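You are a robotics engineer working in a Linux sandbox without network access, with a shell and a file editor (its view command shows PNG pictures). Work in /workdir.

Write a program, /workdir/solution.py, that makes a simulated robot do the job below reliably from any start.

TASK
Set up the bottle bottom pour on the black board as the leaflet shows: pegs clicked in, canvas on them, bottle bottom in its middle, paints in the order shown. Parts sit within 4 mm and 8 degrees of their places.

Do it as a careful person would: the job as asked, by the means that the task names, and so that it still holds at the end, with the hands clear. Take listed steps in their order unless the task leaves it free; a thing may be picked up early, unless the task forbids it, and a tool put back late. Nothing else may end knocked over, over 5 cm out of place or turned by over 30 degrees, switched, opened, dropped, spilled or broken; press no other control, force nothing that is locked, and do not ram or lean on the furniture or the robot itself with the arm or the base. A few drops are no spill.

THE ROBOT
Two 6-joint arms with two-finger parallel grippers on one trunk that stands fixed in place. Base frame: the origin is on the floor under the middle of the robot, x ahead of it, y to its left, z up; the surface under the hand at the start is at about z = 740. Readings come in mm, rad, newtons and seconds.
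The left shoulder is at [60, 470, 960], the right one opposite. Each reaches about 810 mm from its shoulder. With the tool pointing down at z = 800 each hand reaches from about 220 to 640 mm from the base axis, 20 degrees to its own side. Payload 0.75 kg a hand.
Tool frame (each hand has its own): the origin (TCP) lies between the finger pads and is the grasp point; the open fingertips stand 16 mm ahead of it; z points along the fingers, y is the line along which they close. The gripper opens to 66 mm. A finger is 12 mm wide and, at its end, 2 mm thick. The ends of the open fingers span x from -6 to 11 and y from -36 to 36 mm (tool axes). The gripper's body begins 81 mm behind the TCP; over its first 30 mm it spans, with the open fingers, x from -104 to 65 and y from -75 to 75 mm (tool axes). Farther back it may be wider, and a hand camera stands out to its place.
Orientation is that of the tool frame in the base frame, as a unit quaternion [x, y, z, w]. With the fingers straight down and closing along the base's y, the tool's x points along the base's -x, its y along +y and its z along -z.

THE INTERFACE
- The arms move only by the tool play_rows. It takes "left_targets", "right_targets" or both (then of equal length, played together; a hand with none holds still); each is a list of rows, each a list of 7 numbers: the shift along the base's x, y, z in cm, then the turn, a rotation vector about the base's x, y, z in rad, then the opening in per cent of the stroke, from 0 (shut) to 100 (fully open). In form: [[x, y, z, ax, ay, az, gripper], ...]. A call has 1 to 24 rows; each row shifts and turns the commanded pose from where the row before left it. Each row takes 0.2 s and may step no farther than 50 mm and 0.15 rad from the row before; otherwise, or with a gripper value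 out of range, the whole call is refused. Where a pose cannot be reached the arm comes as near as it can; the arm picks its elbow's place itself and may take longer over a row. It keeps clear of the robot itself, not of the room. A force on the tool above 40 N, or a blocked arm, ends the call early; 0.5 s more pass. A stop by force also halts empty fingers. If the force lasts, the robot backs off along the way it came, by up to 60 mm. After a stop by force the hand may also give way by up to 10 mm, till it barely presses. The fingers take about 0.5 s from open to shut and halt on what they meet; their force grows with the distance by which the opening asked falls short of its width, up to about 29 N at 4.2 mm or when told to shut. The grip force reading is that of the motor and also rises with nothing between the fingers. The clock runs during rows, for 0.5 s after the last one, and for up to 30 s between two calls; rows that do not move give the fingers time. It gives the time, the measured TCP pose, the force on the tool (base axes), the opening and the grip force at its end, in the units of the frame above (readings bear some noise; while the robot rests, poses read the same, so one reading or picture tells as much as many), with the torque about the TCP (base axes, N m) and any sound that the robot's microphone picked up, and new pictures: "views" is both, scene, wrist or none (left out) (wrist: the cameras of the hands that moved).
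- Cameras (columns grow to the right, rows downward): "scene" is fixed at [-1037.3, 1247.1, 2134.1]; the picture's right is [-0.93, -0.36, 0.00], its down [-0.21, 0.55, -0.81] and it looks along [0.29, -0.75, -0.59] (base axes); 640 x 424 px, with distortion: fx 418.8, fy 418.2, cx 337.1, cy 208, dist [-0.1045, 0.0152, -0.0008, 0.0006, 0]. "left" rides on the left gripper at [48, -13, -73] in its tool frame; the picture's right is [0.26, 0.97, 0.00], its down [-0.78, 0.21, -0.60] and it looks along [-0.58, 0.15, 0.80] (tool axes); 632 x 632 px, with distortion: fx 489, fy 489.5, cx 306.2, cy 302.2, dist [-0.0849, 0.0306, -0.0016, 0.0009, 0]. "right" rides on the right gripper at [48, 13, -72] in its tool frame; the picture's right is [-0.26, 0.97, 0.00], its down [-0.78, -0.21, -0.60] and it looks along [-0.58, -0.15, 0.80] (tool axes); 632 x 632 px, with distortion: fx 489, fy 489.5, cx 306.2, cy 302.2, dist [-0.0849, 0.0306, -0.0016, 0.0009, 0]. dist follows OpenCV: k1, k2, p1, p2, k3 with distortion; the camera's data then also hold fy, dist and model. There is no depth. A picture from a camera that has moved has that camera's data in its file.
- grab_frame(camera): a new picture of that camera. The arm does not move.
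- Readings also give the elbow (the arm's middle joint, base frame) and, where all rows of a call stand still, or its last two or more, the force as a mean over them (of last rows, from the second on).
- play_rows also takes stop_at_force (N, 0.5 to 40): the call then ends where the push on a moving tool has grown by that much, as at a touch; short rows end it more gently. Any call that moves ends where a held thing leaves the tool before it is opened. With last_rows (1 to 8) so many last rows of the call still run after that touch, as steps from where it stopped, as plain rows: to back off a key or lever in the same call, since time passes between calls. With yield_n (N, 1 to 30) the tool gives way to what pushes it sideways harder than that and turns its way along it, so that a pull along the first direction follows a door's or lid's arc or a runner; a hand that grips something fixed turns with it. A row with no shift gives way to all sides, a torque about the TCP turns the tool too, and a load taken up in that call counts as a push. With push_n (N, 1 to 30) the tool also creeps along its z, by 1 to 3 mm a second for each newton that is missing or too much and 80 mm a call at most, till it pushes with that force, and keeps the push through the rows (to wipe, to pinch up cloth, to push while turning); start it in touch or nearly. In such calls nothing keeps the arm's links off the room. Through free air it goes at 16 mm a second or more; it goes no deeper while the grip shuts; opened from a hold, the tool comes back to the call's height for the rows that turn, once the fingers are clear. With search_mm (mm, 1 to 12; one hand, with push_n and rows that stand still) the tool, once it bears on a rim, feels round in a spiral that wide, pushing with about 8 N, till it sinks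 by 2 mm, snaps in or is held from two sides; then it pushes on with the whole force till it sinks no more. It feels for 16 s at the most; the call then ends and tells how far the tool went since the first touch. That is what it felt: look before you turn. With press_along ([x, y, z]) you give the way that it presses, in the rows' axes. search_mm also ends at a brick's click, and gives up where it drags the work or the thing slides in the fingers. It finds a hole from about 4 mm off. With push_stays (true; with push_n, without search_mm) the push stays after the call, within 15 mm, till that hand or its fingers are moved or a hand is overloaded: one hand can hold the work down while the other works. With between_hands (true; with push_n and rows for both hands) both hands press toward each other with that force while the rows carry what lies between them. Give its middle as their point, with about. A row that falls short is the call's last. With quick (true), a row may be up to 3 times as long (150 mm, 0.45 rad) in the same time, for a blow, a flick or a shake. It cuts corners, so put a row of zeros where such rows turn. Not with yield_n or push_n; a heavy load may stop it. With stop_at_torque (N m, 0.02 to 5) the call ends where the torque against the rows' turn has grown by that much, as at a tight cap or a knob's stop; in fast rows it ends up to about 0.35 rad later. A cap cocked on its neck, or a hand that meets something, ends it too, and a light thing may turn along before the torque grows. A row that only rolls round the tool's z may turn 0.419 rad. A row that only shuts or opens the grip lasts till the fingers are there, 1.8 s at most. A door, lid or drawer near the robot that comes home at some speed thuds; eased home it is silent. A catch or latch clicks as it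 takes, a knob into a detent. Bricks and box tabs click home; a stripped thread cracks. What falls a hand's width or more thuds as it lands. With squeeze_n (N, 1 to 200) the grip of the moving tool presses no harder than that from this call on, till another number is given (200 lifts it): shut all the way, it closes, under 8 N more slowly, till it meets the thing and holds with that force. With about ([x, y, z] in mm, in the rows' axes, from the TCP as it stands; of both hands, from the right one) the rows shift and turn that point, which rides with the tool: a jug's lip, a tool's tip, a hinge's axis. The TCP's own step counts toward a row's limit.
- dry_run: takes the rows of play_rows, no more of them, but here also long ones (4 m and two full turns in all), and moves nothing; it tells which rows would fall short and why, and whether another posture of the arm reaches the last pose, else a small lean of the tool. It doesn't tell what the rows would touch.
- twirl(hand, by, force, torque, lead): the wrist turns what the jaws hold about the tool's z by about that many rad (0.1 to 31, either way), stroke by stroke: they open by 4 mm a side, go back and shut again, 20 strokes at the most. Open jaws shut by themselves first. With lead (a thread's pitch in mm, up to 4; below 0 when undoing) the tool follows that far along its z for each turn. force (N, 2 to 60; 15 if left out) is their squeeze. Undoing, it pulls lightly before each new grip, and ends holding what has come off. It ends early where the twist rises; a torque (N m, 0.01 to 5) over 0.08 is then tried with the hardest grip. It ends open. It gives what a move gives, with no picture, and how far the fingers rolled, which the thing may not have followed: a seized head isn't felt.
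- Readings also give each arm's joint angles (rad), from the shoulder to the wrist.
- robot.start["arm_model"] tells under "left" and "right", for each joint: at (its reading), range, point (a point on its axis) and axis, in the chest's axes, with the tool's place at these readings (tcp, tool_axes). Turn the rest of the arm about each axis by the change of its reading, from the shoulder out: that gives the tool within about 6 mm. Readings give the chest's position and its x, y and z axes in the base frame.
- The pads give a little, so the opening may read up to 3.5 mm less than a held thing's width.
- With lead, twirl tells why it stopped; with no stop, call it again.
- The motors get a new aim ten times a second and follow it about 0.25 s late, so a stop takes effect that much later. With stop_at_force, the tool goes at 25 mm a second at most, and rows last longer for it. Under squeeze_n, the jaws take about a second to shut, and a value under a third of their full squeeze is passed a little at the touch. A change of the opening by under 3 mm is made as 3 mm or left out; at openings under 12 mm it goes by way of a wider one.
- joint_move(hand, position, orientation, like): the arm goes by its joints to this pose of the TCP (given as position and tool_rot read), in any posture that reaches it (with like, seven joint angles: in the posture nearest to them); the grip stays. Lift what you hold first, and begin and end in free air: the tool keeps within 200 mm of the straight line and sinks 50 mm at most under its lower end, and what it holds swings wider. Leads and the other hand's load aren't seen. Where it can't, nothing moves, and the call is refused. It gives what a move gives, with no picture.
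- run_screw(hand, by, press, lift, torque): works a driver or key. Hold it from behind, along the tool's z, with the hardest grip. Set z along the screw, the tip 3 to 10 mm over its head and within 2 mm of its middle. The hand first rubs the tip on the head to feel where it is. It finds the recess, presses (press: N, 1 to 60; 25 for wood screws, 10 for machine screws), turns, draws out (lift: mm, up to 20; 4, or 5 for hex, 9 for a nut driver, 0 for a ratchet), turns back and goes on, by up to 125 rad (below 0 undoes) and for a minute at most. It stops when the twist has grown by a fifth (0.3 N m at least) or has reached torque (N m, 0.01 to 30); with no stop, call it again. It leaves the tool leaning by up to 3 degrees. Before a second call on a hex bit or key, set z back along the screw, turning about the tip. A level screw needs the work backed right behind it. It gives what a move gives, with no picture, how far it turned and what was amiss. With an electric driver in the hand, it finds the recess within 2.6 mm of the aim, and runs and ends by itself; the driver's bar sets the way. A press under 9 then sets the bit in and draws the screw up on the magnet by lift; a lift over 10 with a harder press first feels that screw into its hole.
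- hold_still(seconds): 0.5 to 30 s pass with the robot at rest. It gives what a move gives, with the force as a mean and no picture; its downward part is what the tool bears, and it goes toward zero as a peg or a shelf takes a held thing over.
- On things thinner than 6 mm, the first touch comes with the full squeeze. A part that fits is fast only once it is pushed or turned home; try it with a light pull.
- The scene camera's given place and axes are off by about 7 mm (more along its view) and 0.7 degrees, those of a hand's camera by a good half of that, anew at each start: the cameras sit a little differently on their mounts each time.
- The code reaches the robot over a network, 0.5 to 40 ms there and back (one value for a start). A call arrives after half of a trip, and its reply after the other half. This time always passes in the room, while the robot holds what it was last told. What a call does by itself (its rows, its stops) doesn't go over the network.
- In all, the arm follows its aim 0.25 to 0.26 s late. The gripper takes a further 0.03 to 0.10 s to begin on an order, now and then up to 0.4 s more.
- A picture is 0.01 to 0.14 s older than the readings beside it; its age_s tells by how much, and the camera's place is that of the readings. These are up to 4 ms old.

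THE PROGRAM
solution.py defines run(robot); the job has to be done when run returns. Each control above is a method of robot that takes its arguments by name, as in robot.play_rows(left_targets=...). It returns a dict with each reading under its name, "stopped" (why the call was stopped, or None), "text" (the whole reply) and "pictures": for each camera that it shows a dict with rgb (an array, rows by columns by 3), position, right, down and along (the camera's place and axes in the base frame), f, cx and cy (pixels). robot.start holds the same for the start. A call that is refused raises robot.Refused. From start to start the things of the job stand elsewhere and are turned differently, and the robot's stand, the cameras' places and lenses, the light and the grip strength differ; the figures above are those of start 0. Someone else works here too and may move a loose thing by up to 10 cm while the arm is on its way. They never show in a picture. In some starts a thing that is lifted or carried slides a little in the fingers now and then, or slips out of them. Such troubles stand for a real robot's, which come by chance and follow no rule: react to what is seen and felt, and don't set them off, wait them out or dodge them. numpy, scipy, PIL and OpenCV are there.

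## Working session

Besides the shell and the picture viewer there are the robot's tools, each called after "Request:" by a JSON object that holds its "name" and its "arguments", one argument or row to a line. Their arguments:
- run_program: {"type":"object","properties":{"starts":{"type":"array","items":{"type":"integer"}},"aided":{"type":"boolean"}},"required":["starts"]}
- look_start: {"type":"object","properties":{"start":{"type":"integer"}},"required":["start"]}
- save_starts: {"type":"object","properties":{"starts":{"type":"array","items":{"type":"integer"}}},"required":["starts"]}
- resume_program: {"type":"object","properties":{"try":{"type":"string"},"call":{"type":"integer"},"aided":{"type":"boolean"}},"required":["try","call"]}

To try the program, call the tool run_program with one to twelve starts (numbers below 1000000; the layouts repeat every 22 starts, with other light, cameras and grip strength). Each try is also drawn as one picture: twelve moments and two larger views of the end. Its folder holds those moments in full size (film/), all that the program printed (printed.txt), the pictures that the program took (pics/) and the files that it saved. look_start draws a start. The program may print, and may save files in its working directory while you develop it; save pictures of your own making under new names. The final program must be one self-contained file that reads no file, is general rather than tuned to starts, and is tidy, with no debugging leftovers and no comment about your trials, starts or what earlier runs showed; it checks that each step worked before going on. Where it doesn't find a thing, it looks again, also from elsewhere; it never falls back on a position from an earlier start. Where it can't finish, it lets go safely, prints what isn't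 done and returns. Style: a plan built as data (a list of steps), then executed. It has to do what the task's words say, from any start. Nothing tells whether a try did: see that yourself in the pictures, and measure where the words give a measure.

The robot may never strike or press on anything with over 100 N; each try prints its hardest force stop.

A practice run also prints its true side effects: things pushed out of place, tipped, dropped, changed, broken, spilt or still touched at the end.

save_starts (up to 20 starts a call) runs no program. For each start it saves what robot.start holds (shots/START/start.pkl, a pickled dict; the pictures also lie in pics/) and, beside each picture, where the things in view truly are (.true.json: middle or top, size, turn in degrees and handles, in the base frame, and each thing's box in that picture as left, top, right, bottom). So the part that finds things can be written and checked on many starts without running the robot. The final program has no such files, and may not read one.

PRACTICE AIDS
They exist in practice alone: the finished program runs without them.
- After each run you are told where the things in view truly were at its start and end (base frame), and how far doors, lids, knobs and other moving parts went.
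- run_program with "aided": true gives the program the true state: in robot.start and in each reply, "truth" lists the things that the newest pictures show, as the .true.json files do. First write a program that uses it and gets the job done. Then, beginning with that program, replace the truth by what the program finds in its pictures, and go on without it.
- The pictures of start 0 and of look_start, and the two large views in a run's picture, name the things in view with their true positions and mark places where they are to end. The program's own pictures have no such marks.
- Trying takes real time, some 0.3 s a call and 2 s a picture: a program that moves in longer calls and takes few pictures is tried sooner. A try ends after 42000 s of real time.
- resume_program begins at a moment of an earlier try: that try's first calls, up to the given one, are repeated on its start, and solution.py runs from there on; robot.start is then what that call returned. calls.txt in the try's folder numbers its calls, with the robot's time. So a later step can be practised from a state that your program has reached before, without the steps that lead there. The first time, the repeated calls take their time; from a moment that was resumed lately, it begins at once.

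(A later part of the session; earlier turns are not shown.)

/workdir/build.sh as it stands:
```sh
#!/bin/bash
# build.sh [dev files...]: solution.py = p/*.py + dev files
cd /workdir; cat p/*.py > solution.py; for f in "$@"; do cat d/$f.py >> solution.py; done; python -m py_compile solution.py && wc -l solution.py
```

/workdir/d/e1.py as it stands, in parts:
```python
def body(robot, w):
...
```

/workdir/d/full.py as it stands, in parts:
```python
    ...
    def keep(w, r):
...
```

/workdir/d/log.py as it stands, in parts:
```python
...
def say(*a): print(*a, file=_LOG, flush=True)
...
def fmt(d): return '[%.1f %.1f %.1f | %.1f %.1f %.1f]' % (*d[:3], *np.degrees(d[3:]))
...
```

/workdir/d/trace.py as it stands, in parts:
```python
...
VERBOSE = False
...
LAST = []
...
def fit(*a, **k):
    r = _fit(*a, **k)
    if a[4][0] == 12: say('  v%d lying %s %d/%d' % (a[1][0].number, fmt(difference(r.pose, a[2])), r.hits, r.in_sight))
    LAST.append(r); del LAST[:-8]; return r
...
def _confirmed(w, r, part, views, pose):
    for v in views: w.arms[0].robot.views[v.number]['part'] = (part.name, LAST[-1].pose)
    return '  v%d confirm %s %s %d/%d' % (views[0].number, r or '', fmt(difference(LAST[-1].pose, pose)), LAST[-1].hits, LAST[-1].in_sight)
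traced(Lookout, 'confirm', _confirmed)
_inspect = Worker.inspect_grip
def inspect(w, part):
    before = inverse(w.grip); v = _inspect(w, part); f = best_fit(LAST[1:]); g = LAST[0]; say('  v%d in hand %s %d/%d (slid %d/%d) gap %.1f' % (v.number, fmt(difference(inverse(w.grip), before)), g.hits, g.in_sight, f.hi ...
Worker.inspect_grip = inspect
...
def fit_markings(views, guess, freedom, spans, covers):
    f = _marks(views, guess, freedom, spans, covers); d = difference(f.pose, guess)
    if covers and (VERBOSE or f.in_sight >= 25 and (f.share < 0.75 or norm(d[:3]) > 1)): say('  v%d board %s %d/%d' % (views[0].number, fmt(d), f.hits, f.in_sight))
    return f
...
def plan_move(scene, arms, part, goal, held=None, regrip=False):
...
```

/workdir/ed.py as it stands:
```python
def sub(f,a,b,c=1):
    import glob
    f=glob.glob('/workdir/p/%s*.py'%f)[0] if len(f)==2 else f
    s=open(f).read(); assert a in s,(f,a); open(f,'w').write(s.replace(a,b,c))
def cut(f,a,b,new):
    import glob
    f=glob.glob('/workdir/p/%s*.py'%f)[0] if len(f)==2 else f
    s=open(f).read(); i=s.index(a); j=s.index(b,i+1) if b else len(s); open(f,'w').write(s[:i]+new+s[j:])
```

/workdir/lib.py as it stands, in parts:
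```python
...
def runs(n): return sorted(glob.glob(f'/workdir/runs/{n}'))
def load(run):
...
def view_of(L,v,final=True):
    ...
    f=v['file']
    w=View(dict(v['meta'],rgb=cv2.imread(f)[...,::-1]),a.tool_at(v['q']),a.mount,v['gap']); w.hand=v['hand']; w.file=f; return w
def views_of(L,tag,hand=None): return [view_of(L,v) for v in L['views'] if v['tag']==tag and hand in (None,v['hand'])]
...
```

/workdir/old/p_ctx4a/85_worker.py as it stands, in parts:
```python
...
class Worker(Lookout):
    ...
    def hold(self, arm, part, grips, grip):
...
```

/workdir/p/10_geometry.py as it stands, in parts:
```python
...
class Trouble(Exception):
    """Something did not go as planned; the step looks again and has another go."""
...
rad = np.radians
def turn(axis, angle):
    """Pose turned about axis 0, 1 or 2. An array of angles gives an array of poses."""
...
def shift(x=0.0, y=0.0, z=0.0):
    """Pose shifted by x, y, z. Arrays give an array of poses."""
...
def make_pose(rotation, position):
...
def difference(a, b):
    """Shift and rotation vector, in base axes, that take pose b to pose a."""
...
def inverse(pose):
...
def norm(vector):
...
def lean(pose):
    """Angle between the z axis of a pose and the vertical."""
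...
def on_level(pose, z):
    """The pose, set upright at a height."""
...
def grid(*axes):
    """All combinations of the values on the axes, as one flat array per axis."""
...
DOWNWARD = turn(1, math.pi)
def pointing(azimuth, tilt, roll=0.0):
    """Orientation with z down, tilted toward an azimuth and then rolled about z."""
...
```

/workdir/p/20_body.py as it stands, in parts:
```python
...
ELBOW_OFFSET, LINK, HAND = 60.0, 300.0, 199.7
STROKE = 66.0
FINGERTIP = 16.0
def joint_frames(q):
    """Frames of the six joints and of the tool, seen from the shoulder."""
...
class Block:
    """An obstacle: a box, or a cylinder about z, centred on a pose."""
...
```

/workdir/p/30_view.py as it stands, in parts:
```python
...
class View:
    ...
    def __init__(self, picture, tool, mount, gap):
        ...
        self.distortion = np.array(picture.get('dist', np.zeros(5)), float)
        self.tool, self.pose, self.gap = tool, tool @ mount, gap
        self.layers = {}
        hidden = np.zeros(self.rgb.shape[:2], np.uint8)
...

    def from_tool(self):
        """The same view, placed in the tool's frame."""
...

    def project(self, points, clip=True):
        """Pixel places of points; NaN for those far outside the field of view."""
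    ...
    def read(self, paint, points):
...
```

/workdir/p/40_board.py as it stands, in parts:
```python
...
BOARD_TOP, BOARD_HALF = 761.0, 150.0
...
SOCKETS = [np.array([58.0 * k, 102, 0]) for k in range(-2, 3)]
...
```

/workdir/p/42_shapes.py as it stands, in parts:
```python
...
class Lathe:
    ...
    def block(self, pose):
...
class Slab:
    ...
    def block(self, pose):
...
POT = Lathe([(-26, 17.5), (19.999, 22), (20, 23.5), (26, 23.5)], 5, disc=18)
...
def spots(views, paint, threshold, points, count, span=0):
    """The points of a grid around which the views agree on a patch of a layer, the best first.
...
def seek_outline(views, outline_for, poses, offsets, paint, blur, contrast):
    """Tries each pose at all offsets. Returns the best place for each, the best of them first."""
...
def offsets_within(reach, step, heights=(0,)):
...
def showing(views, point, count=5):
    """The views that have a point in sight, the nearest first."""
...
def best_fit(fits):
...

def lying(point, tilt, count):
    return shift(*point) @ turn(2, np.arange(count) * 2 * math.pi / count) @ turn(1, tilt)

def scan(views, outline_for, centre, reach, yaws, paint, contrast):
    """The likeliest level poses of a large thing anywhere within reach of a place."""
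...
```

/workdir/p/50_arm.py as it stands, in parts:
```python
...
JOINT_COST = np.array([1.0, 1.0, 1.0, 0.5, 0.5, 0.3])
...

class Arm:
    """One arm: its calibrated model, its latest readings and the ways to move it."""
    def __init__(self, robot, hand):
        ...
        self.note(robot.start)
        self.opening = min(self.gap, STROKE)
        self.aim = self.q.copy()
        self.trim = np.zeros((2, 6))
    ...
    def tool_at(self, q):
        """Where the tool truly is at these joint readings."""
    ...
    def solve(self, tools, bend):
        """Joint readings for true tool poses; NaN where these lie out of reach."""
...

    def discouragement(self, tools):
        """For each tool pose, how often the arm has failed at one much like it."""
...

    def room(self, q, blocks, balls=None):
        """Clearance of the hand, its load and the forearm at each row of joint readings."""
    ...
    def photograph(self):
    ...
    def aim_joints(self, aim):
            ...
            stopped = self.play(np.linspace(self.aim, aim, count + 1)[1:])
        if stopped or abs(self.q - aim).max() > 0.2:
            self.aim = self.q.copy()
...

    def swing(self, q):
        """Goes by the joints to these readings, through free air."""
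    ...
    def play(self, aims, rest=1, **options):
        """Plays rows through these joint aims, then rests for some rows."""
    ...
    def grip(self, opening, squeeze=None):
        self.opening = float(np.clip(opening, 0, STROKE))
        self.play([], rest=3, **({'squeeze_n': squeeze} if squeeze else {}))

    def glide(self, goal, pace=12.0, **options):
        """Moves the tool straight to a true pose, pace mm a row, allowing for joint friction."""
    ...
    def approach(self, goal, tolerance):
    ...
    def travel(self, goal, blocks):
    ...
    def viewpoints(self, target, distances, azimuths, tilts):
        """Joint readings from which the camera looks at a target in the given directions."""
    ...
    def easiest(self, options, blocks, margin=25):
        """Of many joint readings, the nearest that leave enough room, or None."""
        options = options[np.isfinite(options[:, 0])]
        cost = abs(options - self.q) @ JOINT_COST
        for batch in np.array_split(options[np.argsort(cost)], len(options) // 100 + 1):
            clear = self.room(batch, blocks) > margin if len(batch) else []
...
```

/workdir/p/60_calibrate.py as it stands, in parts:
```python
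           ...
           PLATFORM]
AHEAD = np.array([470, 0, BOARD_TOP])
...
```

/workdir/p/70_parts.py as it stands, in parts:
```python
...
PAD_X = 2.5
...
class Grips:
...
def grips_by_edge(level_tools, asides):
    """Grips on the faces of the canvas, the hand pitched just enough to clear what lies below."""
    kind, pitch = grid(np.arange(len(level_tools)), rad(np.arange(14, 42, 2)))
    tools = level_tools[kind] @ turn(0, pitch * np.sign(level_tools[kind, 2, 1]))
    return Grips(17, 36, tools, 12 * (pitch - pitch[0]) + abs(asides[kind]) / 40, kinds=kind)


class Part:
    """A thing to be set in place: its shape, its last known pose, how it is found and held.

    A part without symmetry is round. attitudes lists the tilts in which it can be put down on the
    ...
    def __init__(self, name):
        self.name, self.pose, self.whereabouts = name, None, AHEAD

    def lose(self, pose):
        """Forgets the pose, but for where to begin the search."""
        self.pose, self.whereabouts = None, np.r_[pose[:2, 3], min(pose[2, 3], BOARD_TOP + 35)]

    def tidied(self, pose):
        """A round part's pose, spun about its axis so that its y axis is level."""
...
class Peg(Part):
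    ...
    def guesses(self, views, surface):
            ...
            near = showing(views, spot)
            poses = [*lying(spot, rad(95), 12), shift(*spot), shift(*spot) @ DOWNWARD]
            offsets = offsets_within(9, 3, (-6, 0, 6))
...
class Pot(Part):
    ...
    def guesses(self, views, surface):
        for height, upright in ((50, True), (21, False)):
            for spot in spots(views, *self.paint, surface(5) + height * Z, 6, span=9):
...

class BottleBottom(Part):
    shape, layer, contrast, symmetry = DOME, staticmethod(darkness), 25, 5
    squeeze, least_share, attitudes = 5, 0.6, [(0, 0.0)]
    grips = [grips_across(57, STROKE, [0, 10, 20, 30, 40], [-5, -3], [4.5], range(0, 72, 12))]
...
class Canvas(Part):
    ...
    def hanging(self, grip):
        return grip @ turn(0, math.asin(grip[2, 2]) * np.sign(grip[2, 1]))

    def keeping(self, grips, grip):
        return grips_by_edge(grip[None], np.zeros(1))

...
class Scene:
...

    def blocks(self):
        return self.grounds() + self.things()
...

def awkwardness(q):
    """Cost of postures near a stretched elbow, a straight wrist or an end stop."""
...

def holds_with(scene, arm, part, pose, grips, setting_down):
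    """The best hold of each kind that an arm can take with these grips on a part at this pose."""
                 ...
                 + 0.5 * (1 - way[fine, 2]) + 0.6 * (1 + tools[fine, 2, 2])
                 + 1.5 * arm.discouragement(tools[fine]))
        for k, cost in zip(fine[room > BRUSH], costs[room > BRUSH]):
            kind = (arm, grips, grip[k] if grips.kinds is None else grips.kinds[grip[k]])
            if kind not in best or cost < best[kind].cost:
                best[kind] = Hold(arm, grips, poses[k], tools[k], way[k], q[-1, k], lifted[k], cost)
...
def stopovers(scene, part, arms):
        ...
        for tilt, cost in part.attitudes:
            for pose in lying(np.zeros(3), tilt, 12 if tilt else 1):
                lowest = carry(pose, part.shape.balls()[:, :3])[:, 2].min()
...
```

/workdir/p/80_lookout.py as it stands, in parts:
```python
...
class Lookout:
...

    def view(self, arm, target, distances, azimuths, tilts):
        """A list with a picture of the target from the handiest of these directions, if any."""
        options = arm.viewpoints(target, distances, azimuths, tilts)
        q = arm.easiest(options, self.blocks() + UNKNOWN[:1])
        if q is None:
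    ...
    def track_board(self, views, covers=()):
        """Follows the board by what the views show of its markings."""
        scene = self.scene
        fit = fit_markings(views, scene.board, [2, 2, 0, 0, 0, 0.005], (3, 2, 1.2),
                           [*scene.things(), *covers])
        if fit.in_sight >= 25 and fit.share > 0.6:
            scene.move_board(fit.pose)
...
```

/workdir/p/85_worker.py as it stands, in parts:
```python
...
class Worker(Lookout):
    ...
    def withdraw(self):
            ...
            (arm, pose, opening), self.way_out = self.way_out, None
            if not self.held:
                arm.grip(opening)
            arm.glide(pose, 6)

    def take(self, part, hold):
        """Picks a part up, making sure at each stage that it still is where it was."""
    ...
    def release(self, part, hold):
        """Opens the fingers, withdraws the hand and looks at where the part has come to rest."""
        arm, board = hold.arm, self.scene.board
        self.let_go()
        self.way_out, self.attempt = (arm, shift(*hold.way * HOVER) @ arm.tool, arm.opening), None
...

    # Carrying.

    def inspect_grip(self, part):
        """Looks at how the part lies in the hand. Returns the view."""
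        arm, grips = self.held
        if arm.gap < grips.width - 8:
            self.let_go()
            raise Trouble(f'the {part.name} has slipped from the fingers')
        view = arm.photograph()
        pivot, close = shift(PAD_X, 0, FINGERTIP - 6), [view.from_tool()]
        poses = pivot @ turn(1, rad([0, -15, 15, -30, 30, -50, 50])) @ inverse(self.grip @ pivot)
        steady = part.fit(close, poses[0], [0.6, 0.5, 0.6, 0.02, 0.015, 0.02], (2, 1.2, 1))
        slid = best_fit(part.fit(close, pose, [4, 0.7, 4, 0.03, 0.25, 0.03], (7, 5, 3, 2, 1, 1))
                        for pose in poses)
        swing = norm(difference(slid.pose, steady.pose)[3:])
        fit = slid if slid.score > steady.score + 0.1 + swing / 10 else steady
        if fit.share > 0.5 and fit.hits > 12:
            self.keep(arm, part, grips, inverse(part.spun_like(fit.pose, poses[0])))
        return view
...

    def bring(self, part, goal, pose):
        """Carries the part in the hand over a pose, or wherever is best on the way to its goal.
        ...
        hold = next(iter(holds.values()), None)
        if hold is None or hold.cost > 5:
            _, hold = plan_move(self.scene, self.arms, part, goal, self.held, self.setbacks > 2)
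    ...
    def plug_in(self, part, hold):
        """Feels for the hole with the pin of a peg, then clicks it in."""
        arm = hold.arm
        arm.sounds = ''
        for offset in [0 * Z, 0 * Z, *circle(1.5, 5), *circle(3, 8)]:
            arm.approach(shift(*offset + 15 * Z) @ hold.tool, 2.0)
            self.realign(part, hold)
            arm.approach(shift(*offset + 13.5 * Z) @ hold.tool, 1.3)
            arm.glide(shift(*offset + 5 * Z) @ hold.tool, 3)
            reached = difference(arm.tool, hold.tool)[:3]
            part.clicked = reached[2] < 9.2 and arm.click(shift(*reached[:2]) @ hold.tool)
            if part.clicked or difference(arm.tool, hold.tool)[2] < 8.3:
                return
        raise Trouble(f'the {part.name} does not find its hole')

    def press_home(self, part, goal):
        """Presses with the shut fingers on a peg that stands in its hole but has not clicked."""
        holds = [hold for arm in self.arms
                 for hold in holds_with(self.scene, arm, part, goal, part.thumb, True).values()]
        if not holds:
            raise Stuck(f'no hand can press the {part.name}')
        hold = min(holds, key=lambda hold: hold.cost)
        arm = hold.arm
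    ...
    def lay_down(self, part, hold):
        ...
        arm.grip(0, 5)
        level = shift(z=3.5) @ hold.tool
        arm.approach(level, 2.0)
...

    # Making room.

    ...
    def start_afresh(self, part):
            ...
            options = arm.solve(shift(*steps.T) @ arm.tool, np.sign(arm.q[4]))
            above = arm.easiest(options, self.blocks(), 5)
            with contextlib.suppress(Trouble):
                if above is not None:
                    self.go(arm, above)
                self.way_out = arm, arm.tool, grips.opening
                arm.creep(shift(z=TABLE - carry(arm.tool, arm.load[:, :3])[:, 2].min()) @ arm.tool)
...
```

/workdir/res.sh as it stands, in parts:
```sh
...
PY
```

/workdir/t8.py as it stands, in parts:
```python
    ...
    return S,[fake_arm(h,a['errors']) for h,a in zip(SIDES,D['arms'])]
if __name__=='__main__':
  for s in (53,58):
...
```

```bash
cd /workdir && rm -rf p_bak2 && cp -r p p_bak2 && python - <<'E'
from ed import *
# view in any frame
cut('30','    def from_tool(self)','    def project(','''    def within(self, frame):
        """The same view, placed in another frame."""
        view = copy.copy(self)
        view.pose = inverse(frame) @ self.pose
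        return view

''')
sub('30','self.tool, self.pose, self.gap = tool, tool @ mount, gap\n        self.layers = {}','self.pose, self.layers = tool @ mount, {}')
# arm body, commanded pose
sub('50','''    def room(self, q, blocks''','''    def body(self, spare=0.0):
        """Blocks around the forearm, the hand and its fingers, or all that these hold."""
        forearm, *_, tool = self.foot @ np.array(joint_frames(self.q)[2:])
        pieces = [(forearm, 0, LINK, 45), (tool, -HAND - 30, -75, 105), (tool, -75, FINGERTIP, 45)]
        if len(self.load) and spare:
            pieces.append((tool, 0, self.load[:, 2].max(), norm(self.load[:, :2]).max()))
        return [Block(frame @ shift(z=(a + b) / 2), np.add([r, r, (b - a) / 2], spare), round=True)
                for frame, a, b, r in pieces]

    def room(self, q, blocks''')
cut('50','''        if stopped or abs(self.q - aim).max() > 0.2:''','''    def swing(''','''        if stopped:
            self.aim = self.q.copy()
        if stopped or abs(self.q - aim).max() > 0.2:
            trouble = Stuck if 'limit' in str(stopped) else Trouble
            raise trouble(f'the {self.hand} arm did not arrive')

''')
sub('50','''        cost = abs(options - self.q) @ JOINT_COST
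''','''        cost = abs(options - self.q) @ JOINT_COST + 0.3 * awkwardness(options)
''')
s=open('p/70_parts.py').read(); i=s.index('def awkwardness'); j=s.index('def holds_with'); f=s[i:j]
sub('70',f,''); sub('50','class Arm:',f+'class Arm:')
sub('50','''    def discouragement(''','''    def detour(self, q):
        """Cost of the way to these joint readings with a load; the wrist had better not flip."""
        return 0.2 * abs(q - self.q) @ JOINT_COST + 1.5 * (q[..., 4] * self.q[4] < 0)

    def discouragement(''')
sub('70','''                 + 1.5 * arm.discouragement(tools[fine]))
''','''                 + 1.5 * arm.discouragement(tools[fine]))
        if len(arm.load):
            costs += arm.detour(lifted[fine])
''')
# canvas grips
cut('70','''    kind, pitch = grid(np.arange(len(level_tools))''','\n\nclass Part','''    kind, pitch = grid(np.arange(len(level_tools)), rad(np.arange(14, 42, 2)))
    pitched = level_tools[kind] @ turn(0, pitch * np.sign(level_tools[kind, 2, 1]))
    costs = 12 * (pitch - pitch[0]) + abs(asides[kind]) / 40
    return Grips(17, 40, shift(z=17 * pitch ** 2) @ pitched, costs, kinds=kind)
''')
sub('70','''    """Grips on the faces of the canvas, the hand pitched just enough to clear what lies below."""
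''','''    """Grips on the faces of the canvas, the hand pitched just enough to clear what lies below.

    A pitched hand is raised, so that both of its open fingers keep as far from the canvas.
    """
''')
sub('70','''        return grip @ turn(0, math.asin(grip[2, 2]) * np.sign(grip[2, 1]))''',
'''        return shift(z=-grip[2, 3]) @ grip @ turn(0, math.asin(grip[2, 2]) * np.sign(grip[2, 1]))''')
sub('70','''        return grips_by_edge(grip[None], np.zeros(1))''','''        return grips_by_edge(self.hanging(grip)[None], np.zeros(1))''')
# lookout
cut('80','    def blocks(self):','    def view(self','''    def blocks(self, arm):
        """What an arm has to keep clear of: the things on the table and the other arm."""
        return (self.scene.blocks() if self.surveyed else UNKNOWN) + self.other(arm).body(30)

    def other(self, arm):
        return self.arms[arm is self.arms[0]]

    def park(self, arm):
        if arm not in self.parked:
            rest = shift(330, arm.foot[1, 3], 1010) @ pointing(0, 0.3)
            arm.travel(arm.solve(rest, 1), self.blocks(arm))
            self.parked.add(arm)

    def make_way(self, arm):
        """Parks the other arm, unless it holds something."""
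        if not len(self.other(arm).load):
            self.park(self.other(arm))

    def go(self, arm, q):
        self.make_way(arm)
        self.parked.discard(arm)
        arm.travel(q, self.blocks(arm))

''')
sub('80','''        options = arm.viewpoints(target, distances, azimuths, tilts)
        q = arm.easiest(options, self.blocks() + UNKNOWN[:1])''','''        self.make_way(arm)
        options = arm.viewpoints(target, distances, azimuths, tilts)
        q = arm.easiest(options, self.blocks(arm) + UNKNOWN[:1])''')
sub('80','''        scene = self.scene
        views = self.look_around(scene.board[:3, 3], 400, 3)''','''        scene = self.scene
        for arm in self.arms:
            self.park(arm)
        views = self.look_around(scene.board[:3, 3], 400, 3)''')
sub('85','''            above = arm.easiest(options, self.blocks(), 5)
            with contextlib.suppress(Trouble):
''','''            with contextlib.suppress(Trouble):
                self.make_way(arm)
                above = arm.easiest(options, self.blocks(arm), 5)
''')
# worker
cut('85','''        arm, board = hold.arm, self.scene.board
        self.let_go()''','''    # Carrying.''','''        arm = hold.arm
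        self.let_go()
        self.way_out, self.attempt = (arm, shift(*hold.way * HOVER) @ arm.tool, arm.opening), None
        self.withdraw()
        part.pose, self.board_state = hold.pose, 'known'
        try:
            views = self.look_around(hold.pose[:3, 3], 200 + part.shape.radius, 2)
        finally:
            part.lose(hold.pose)
        self.confirm(part, views, self.board_shift(views, part, hold.pose) @ hold.pose)

    def board_shift(self, views, part, pose):
        """How the board has shifted, as the views show it past a part at some pose."""
        board, covers = self.scene.board, [part.shape.block(pose)]
        if self.held and part is self.scene.canvas:
            covers += self.held[0].body()
        self.track_board(views, covers)
        return self.scene.board @ inverse(board)

''')
cut('85','    def inspect_grip(','''        steady = part.fit''','''    def inspect_grip(self, part):
        """Looks at how the part lies in the hand, and returns the views.

        The hand that holds the canvas sees it edge-on only, so the other hand looks at that.
        """
        arm, grips = self.held
        if arm.gap < grips.width - 8:
            self.let_go()
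            raise Trouble(f'the {part.name} has slipped from the fingers')
        if part is self.scene.canvas:
            views = self.look_around((arm.tool @ inverse(self.grip))[:3, 3], 330, 2)
        else:
            views = [arm.photograph()]
        pivot, close = shift(PAD_X, 0, FINGERTIP - 6), [view.within(arm.tool) for view in views]
        poses = pivot @ turn(1, rad([0, -15, 15, -30, 30, -50, 50])) @ inverse(self.grip @ pivot)
''')
cut('85','''        slid = best_fit(part.fit(close''','''    def bring(''','''        slid = [part.fit(close, pose, [4, 0.7, 4, 0.03, 0.25, 0.03], (7, 5, 3, 2, 1, 1))
                for pose in poses]
        fit = max([steady, *slid], key=lambda fit: fit.score - 0.1 * (fit is not steady)
                  - 0.1 * norm(difference(fit.pose, steady.pose)[3:]))
        if fit.share > 0.5 and fit.hits > 12:
            self.keep(arm, part, grips, inverse(part.spun_like(fit.pose, poses[0])))
        return views

    def realign(self, part, hold):
        """Looks at the part in the hand and at the board, and corrects a hold for any shift."""
        grip, views = self.grip, self.inspect_grip(part)
        pose = self.board_shift(views, part, hold.arm.tool @ inverse(self.grip)) @ hold.pose
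        tool = pose @ self.grip @ inverse(hold.pose @ grip) @ hold.tool
        change = difference(tool, hold.tool)
        if norm(change[:3]) > 5 or norm(change[3:]) > 0.1:
            raise Trouble(f'the {part.name} has slid in the fingers')
        hold.pose, hold.tool = pose, tool

''')
sub('85','hold is None or hold.cost > 5:','hold is None or hold.cost > 5.5:')
cut('85','''        level = shift(z=3.5) @ hold.tool''','''    # Making room''','''        level = hold.tool
        arm.approach(level, 2.0)
        for _ in range(5):
            views = self.look_around(hold.pose[:3, 3], 330, 2)
            hold.pose = self.board_shift(views, part, hold.pose) @ hold.pose
            fit = part.fit(views, hold.pose, [8, 8, 0.5, 0.02, 0.02, 0.1], (12, 8, 5, 3, 2, 1.2))
            error = difference(fit.pose, hold.pose)
            if fit.share < 0.6 or norm(error[:2]) < 1.3 and abs(error[5]) < rad(3):
                break
            level = on_level(hold.pose, 0) @ inverse(on_level(fit.pose, 0)) @ make_pose(
                level[:3, :3], [*arm.tool[:2, 3], level[2, 3]])
            arm.approach(level, 2.0)

''')
E
grep -n "blocks()\|\.tool\b.*view\|view\.tool\|view\.gap\|from_tool" p/*.py d/log.py d/trace.py d/full.py show.py; sed -n 1,40p show.py
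```

```text
p/80_lookout.py:26:        return (self.scene.blocks() if self.surveyed else UNKNOWN) + self.other(arm).body(30)
p/85_worker.py:98:        pivot, close = shift(PAD_X, 0, FINGERTIP - 6), [view.within(arm.tool) for view in views]
d/log.py:26:    v = View(picture, arm.tool, arm.mount, arm.gap); v.number = len(arm.robot.views) - 1; v.truth = r.get('truth'); return v
"""show.py RUN scale cols v1 v2 ... [crop=x0,y0,size] [plain]: views with the markings and the part drawn in"""
from lib import *
L=load(sys.argv[1]); ims=[]; crop=[a for a in sys.argv if a.startswith('crop=')]; plain='plain' in sys.argv
S=Scene(L['board'])
for k in [int(a) for a in sys.argv[4:] if a.isdigit()]:
    v=L['views'][k]; w=view_of(L,v,False); im=np.ascontiguousarray(w.rgb)
    if not plain:
        dots(im,w.project(MARKINGS.at(L['board']).points),(0,255,0))
        for key in ('held','part'):
          if key in v:
            p=[p for p in S.parts if p.name==v[key][0]][0]; P=w.tool@v[key][1] if key=='held' else v[key][1]
            dots(im,w.project(p.shape.outline(carry(inverse(P),w.eye)).at(P).points),(255,0,255) if key=='part' else (0,255,255),2)
    if crop: x,y,s=map(int,crop[0][5:].split(',')); im=np.ascontiguousarray(im[y:y+s,x:x+s])
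    cv2.putText(im,str(k),(5,25),0,0.8,(255,0,255),2); ims.append(im)
tile(ims,int(sys.argv[3]),float(sys.argv[2]))
```

```bash
cd /workdir && python - <<'E'
from ed import *
cut('50','    def body(self','    def room(self','''    def body(self, spare=0.0):
        """Blocks around the forearm, the hand, its fingers and its load."""
        forearm, *_, tool = self.foot @ np.array(joint_frames(self.q)[2:])
        blocks = [Block(frame @ shift(z=middle), np.add([radius, radius, half], spare), round=True)
                  for frame, middle, half, radius
                  in ((forearm, 150, 150, 45), (tool, -150, 75, 105), (tool, -30, 46, 45))]
        if len(self.load):
            low, high = self.load[:, :3].min(0), self.load[:, :3].max(0)
            blocks.append(Block(tool @ shift(*(low + high) / 2), (high - low) / 2 + spare))
        return blocks

''')
sub('85','''            if not self.held:
                arm.grip(opening)
            arm.glide(pose, 6)''','''            if not self.held:
                arm.grip(opening)
            elif arm.squeeze < self.carried.squeeze:
                arm.grip(0, self.carried.squeeze)
            arm.glide(pose, 6)''')
sub('50','''        self.play([], rest=3, **({'squeeze_n': squeeze} if squeeze else {}))''','''        self.squeeze = squeeze or self.squeeze
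        self.play([], rest=3, squeeze_n=self.squeeze)''')
sub('50','''        self.opening = min(self.gap, STROKE)
''','''        self.opening, self.squeeze = min(self.gap, STROKE), 200
''')
sub('70','''        self.name, self.pose, self.whereabouts = name, None, AHEAD
''','''        self.name, self.pose, self.whereabouts, self.tumbled = name, None, AHEAD, False
''')
cut('70','''        """Forgets the pose, but''','    def tidied','''        """Forgets the pose, but for where to begin the search; the part may lie any way up."""
        self.pose, self.tumbled = None, True
        self.whereabouts = np.r_[pose[:2, 3], min(pose[2, 3], BOARD_TOP + 35)]

''')
cut('70','''        for height, upright in ((50, True), (21, False)):''','\n\nclass BottleBottom','''        on_end = 50, POT.top, (0, 180, 22, 158), 6, (-11, -4, 2, 8)
        on_side = 21, 0, (83, 60, 105), 16, (-1, 6, 13)[:2 + self.tumbled]
        for height, depth, tilts, count, rises in (on_end, on_side):
            for spot in spots(views, *self.paint, surface(5) + height * Z, 6, span=9):
                near, offsets = showing(views, spot), offsets_within(12, 4, rises)
                poses = lying(spot - depth * Z, rad(tilts if self.tumbled else tilts[:1]), count)
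                poses = seek_outline(near, self.shape.outline, poses, offsets, colours, 3, 14)
                yield near, poses[:3 + 2 * self.tumbled]
''')
cut('42','def lying(','def scan(','''def lying(point, tilts, count):
    """Poses at a point with these tilts, each toward count directions unless it is on end."""
    return [shift(*point) @ turn(2, 2 * math.pi * k / count) @ turn(1, tilt)
            for tilt in tilts for k in range(count if math.sin(tilt) > 0.01 else 1)]


''')
sub('70','''poses = [*lying(spot, rad(95), 12), shift(*spot), shift(*spot) @ DOWNWARD]''','''poses = lying(spot, rad([95, 0, 180]), 12)''')
sub('70','lying(np.zeros(3), tilt, 12 if tilt else 1)','lying(np.zeros(3), [tilt], 12)')
sub('lib.py','w.hand=v','w.tool=a.tool_at(v["q"]); w.hand=v')
sub('d/trace.py','''v = _inspect(w, part); f = best_fit(LAST[1:]); g = LAST[0]; say('  v%d in hand''','''V = _inspect(w, part); f = best_fit(LAST[1:]); g = LAST[0]; say('  v%d in hand''')
sub('d/trace.py','(v.number, fmt(difference(inverse(w.grip)','(len(w.arms[0].robot.views) - 1, fmt(difference(inverse(w.grip)')
sub('d/trace.py',"""w.arms[0].robot.views[-1]['held'] = (part.name, inverse(w.grip)); return v""","""w.arms[0].robot.views[-1].update({'held': (part.name, inverse(w.grip))} if part.name != 'canvas' else {'part': ('canvas', w.held[0].tool @ inverse(w.grip))}); return V""")
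sub('d/trace.py',"if a[4][0] == 12: say(","if a[4][0] == 12 and a[1]: say(")
sub('d/trace.py',"if covers and (VERBOSE","if views and covers and (VERBOSE")
sub('d/trace.py',"% (views[0].number, r or ''","% (views[0].number if views else -1, r or ''")
E
cat > t23.py <<'E'
from t8 import *
run='038_start74'; S,A=scene_of(run,'navy_paint'); L=load(run); p=S.pots['white']; p.lose(shift(377,-72,787))
for ks,reach in (((162,163),50),((162,163,164,165,166),170)):
    t=time.time(); F=p.find(S,[view_of(L,L['views'][k]) for k in ks],p.whereabouts,reach); print(round(time.time()-t),'s')
    for f in sorted(F,key=lambda f:-f.score)[:5]: print(f.pose[:3,3].round(1),round(np.degrees(lean(f.pose))),f.hits,f.in_sight)
p.pose=S.rested(p,best_fit(F).pose); g=S.board@shift(*SOCKETS[1]+13.5*Z)
for k in range(4):
    a,b=plan_move(S,A,p,g); print(a.arm.hand,a.grips.width,round(180-np.degrees(lean(a.tool))),round(a.cost,1),'->',round(180-np.degrees(lean(b.tool))),round(b.cost,1),b.pose[:3,3].round(),round(np.degrees(lean(b.pose)))); p.pose=b.pose
    if norm((b.pose-g)[:3,3])<1: break
E
python t23.py
```

```text
1 s
[ 415.2 -138.   771.9] 162 72 92
5 s
[ 415.3 -137.2  772. ] 163 184 221
[ 417.8 -138.2  770.9] 160 138 209
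right 42 60 0.5 -> 22 0.2 [376. -72. 782.] 83
left 42 29 1.0 -> 54 2.6 [597. 107. 774.] 0
```

```bash
cd /workdir && cat > t24.py <<'E'
"""tumbled search must not spoil ordinary poses"""
from t8 import *
def one(run):
    run=os.path.basename(run); S,A=scene_of(run); L=load(run); V=views_of(L,'survey'); o=run[-2:]
    for p in S.pots.values():
        P=p.pose; p.lose(P); F=p.find(S,showing(V,P[:3,3],2),P[:3,3],50); p.pose=P
        if not F: o+=' %s none'%p.name[0]; continue
        f=best_fit(F); d=norm((f.pose-P)[:3,3]); a=np.degrees(np.arccos(np.clip(f.pose[:3,2]@P[:3,2],-1,1)))
        o+=' ok' if d<4 and a<10 else ' %s(%.0f) %.0fmm %.0fdeg'%(p.name[0],np.degrees(lean(P)),d,a)
    return o
if __name__=='__main__':
    for o in map(one,runs('036_*')+runs('038_start7[1-8]')): print(o,flush=True)
E
(OMP_NUM_THREADS=1 nohup python t24.py > t24.out 2>&1 &); ./res.sh 038_start81 peg_4 trace full
```

```text
call 558
```

Request:
{"name": "resume_program", "arguments": {
  "try": "038_start81",
  "call": 558,
  "aided": true
}}

```text
start 81: the program ran to its end; ended at 1392 s after 484 calls; force stops 0; side effects: none; picture: runs/039_start81/film.png
truly, at the start (base frame, mm): black pouring board middle [509.0, -52.0, 750.0], turned -94.0 degrees; small blank canvas middle [538.0, 254.0, 787.0], turned -99.0 degrees; small bottle bottom middle [395.0, -332.0, 762.0], turned -63.0 degrees; navy paint pot middle [356.0, -422.0, 775.0], turned -102.0 degrees; white paint pot middle [509.0, -374.0, 775.0], turned 19.0 degrees; turquoise paint pot middle [480.0, -281.0, 775.0], turned -154.0 degrees; green paint pot middle [581.0, -348.0, 775.0], turned -97.0 degrees; yellow paint pot middle [490.0, -464.0, 775.0], turned -154.0 degrees; red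 peg middle [344.0, 124.0, 750.0], turned 77.0 degrees; red peg middle [444.0, 346.0, 758.0], turned 4.0 degrees; red peg middle [489.0, 162.0, 758.0], turned -8.0 degrees; paint pot board middle [496.0, -371.0, 744.0], turned -83.0 degrees; canvas board middle [489.0, 262.0, 759.0], turned -99.0 degrees
truly, at the end (base frame, mm): black pouring board middle [509.0, -52.0, 750.0], turned -94.0 degrees; small blank canvas middle [458.0, -49.0, 794.0], turned -94.0 degrees; small bottle bottom middle [459.0, -49.0, 815.0], turned -166.0 degrees; navy paint pot middle [616.0, 56.0, 775.0], turned -118.0 degrees; white paint pot middle [613.0, -1.0, 775.0], turned -61.0 degrees; green paint pot middle [604.0, -116.0, 775.0], turned -156.0 degrees; yellow paint pot middle [602.0, -174.0, 775.0], turned 108.0 degrees; paint pot board middle [496.0, -371.0, 744.0], turned -83.0 degrees; canvas board middle [489.0, 262.0, 759.0], turned -99.0 degrees
The pour is set up.
```

```bash
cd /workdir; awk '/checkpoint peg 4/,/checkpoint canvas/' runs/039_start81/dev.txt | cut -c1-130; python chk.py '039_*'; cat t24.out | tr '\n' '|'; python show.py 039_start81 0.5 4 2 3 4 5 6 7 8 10
```

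```text
== checkpoint peg 4 call 558
 plan canvas left g17 tilt 68 cost 2.2 -> left g17 tilt 66 cost 2.4 GOAL
  v0 confirm  [0.5 -0.1 0.3 | -0.3 0.7 -0.1] 66/72
  v1 confirm  [0.4 0.4 0.1 | 0.1 0.0 -0.0] 63/71
  v2 confirm  [0.5 0.1 -0.2 | 0.0 0.0 -0.0] 64/72
  #576 shut gap 21.3
  v3 in hand [-2.7 0.7 2.5 | -1.0 -1.0 0.7] 161/174 (slid 159/174) gap 16.1
  v5 in hand [-3.2 1.3 3.1 | 0.5 -2.5 -0.6] 257/274 (slid 254/274) gap 16.1
  #604 shut gap 16.9
  #616 approach err [0.5 -1.3 2.9 | -0.5 0.4 0.3]
  v6 lying [1.7 -4.7 -0.1 | -0.0 -0.2 0.3] 262/282
  #630 approach err [1.7 -1.1 2.5 | -0.5 0.1 0.5]
  v8 lying [1.7 -0.9 -0.3 | 0.0 -0.3 -0.0] 267/282
  #644 approach err [1.4 -0.8 2.4 | -0.4 0.1 0.4]
  v10 lying [1.7 -0.9 -0.5 | 0.0 -0.2 -0.0] 268/282
  #658 approach err [1.6 -0.6 2.8 | -0.4 -0.1 0.4]
  v12 lying [1.4 -1.0 -0.2 | -0.2 -0.3 0.1] 262/282
  #672 approach err [1.5 -0.8 2.8 | -0.3 -0.3 0.3]
  v14 lying [1.3 -0.6 0.0 | -0.1 -0.3 -0.2] 266/282
  #686 approach err [1.6 -0.5 2.8 | -0.3 -0.1 0.4]
  v16 confirm  [1.4 -0.9 -0.2 | 0.1 -0.3 -0.2] 261/271
miss [1.7 0. ]
== checkpoint canvas call 701
039_start81 L15 calls 1042 views 83 err 1.2 2.0 1.1 0.2 1.0 1.1 1.5 snaps 0 | The pour is set up.
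      1 the navy paint has slid in the fingers
      1 something is in the way of the left hand
61 ok ok ok t none ok|62 ok ok ok ok ok|63 ok ok ok ok ok|64 ok ok ok ok ok|65 ok ok ok ok ok|66 ok ok ok ok ok|67 ok ok ok ok ok|68 n none ok ok ok ok|69 ok ok ok t none ok|70 ok ok ok ok ok|75 ok ok ok ok ok|80 ok ok ok ok ok|71 ok ok ok ok ok|72 ok ok ok ok ok|73 ok ok ok ok ok|74 n(84) 4mm 26deg ok ok ok ok|76 ok ok ok ok ok|77 n(84) 3mm 86deg ok ok ok ok|78 ok ok ok t none ok|
```

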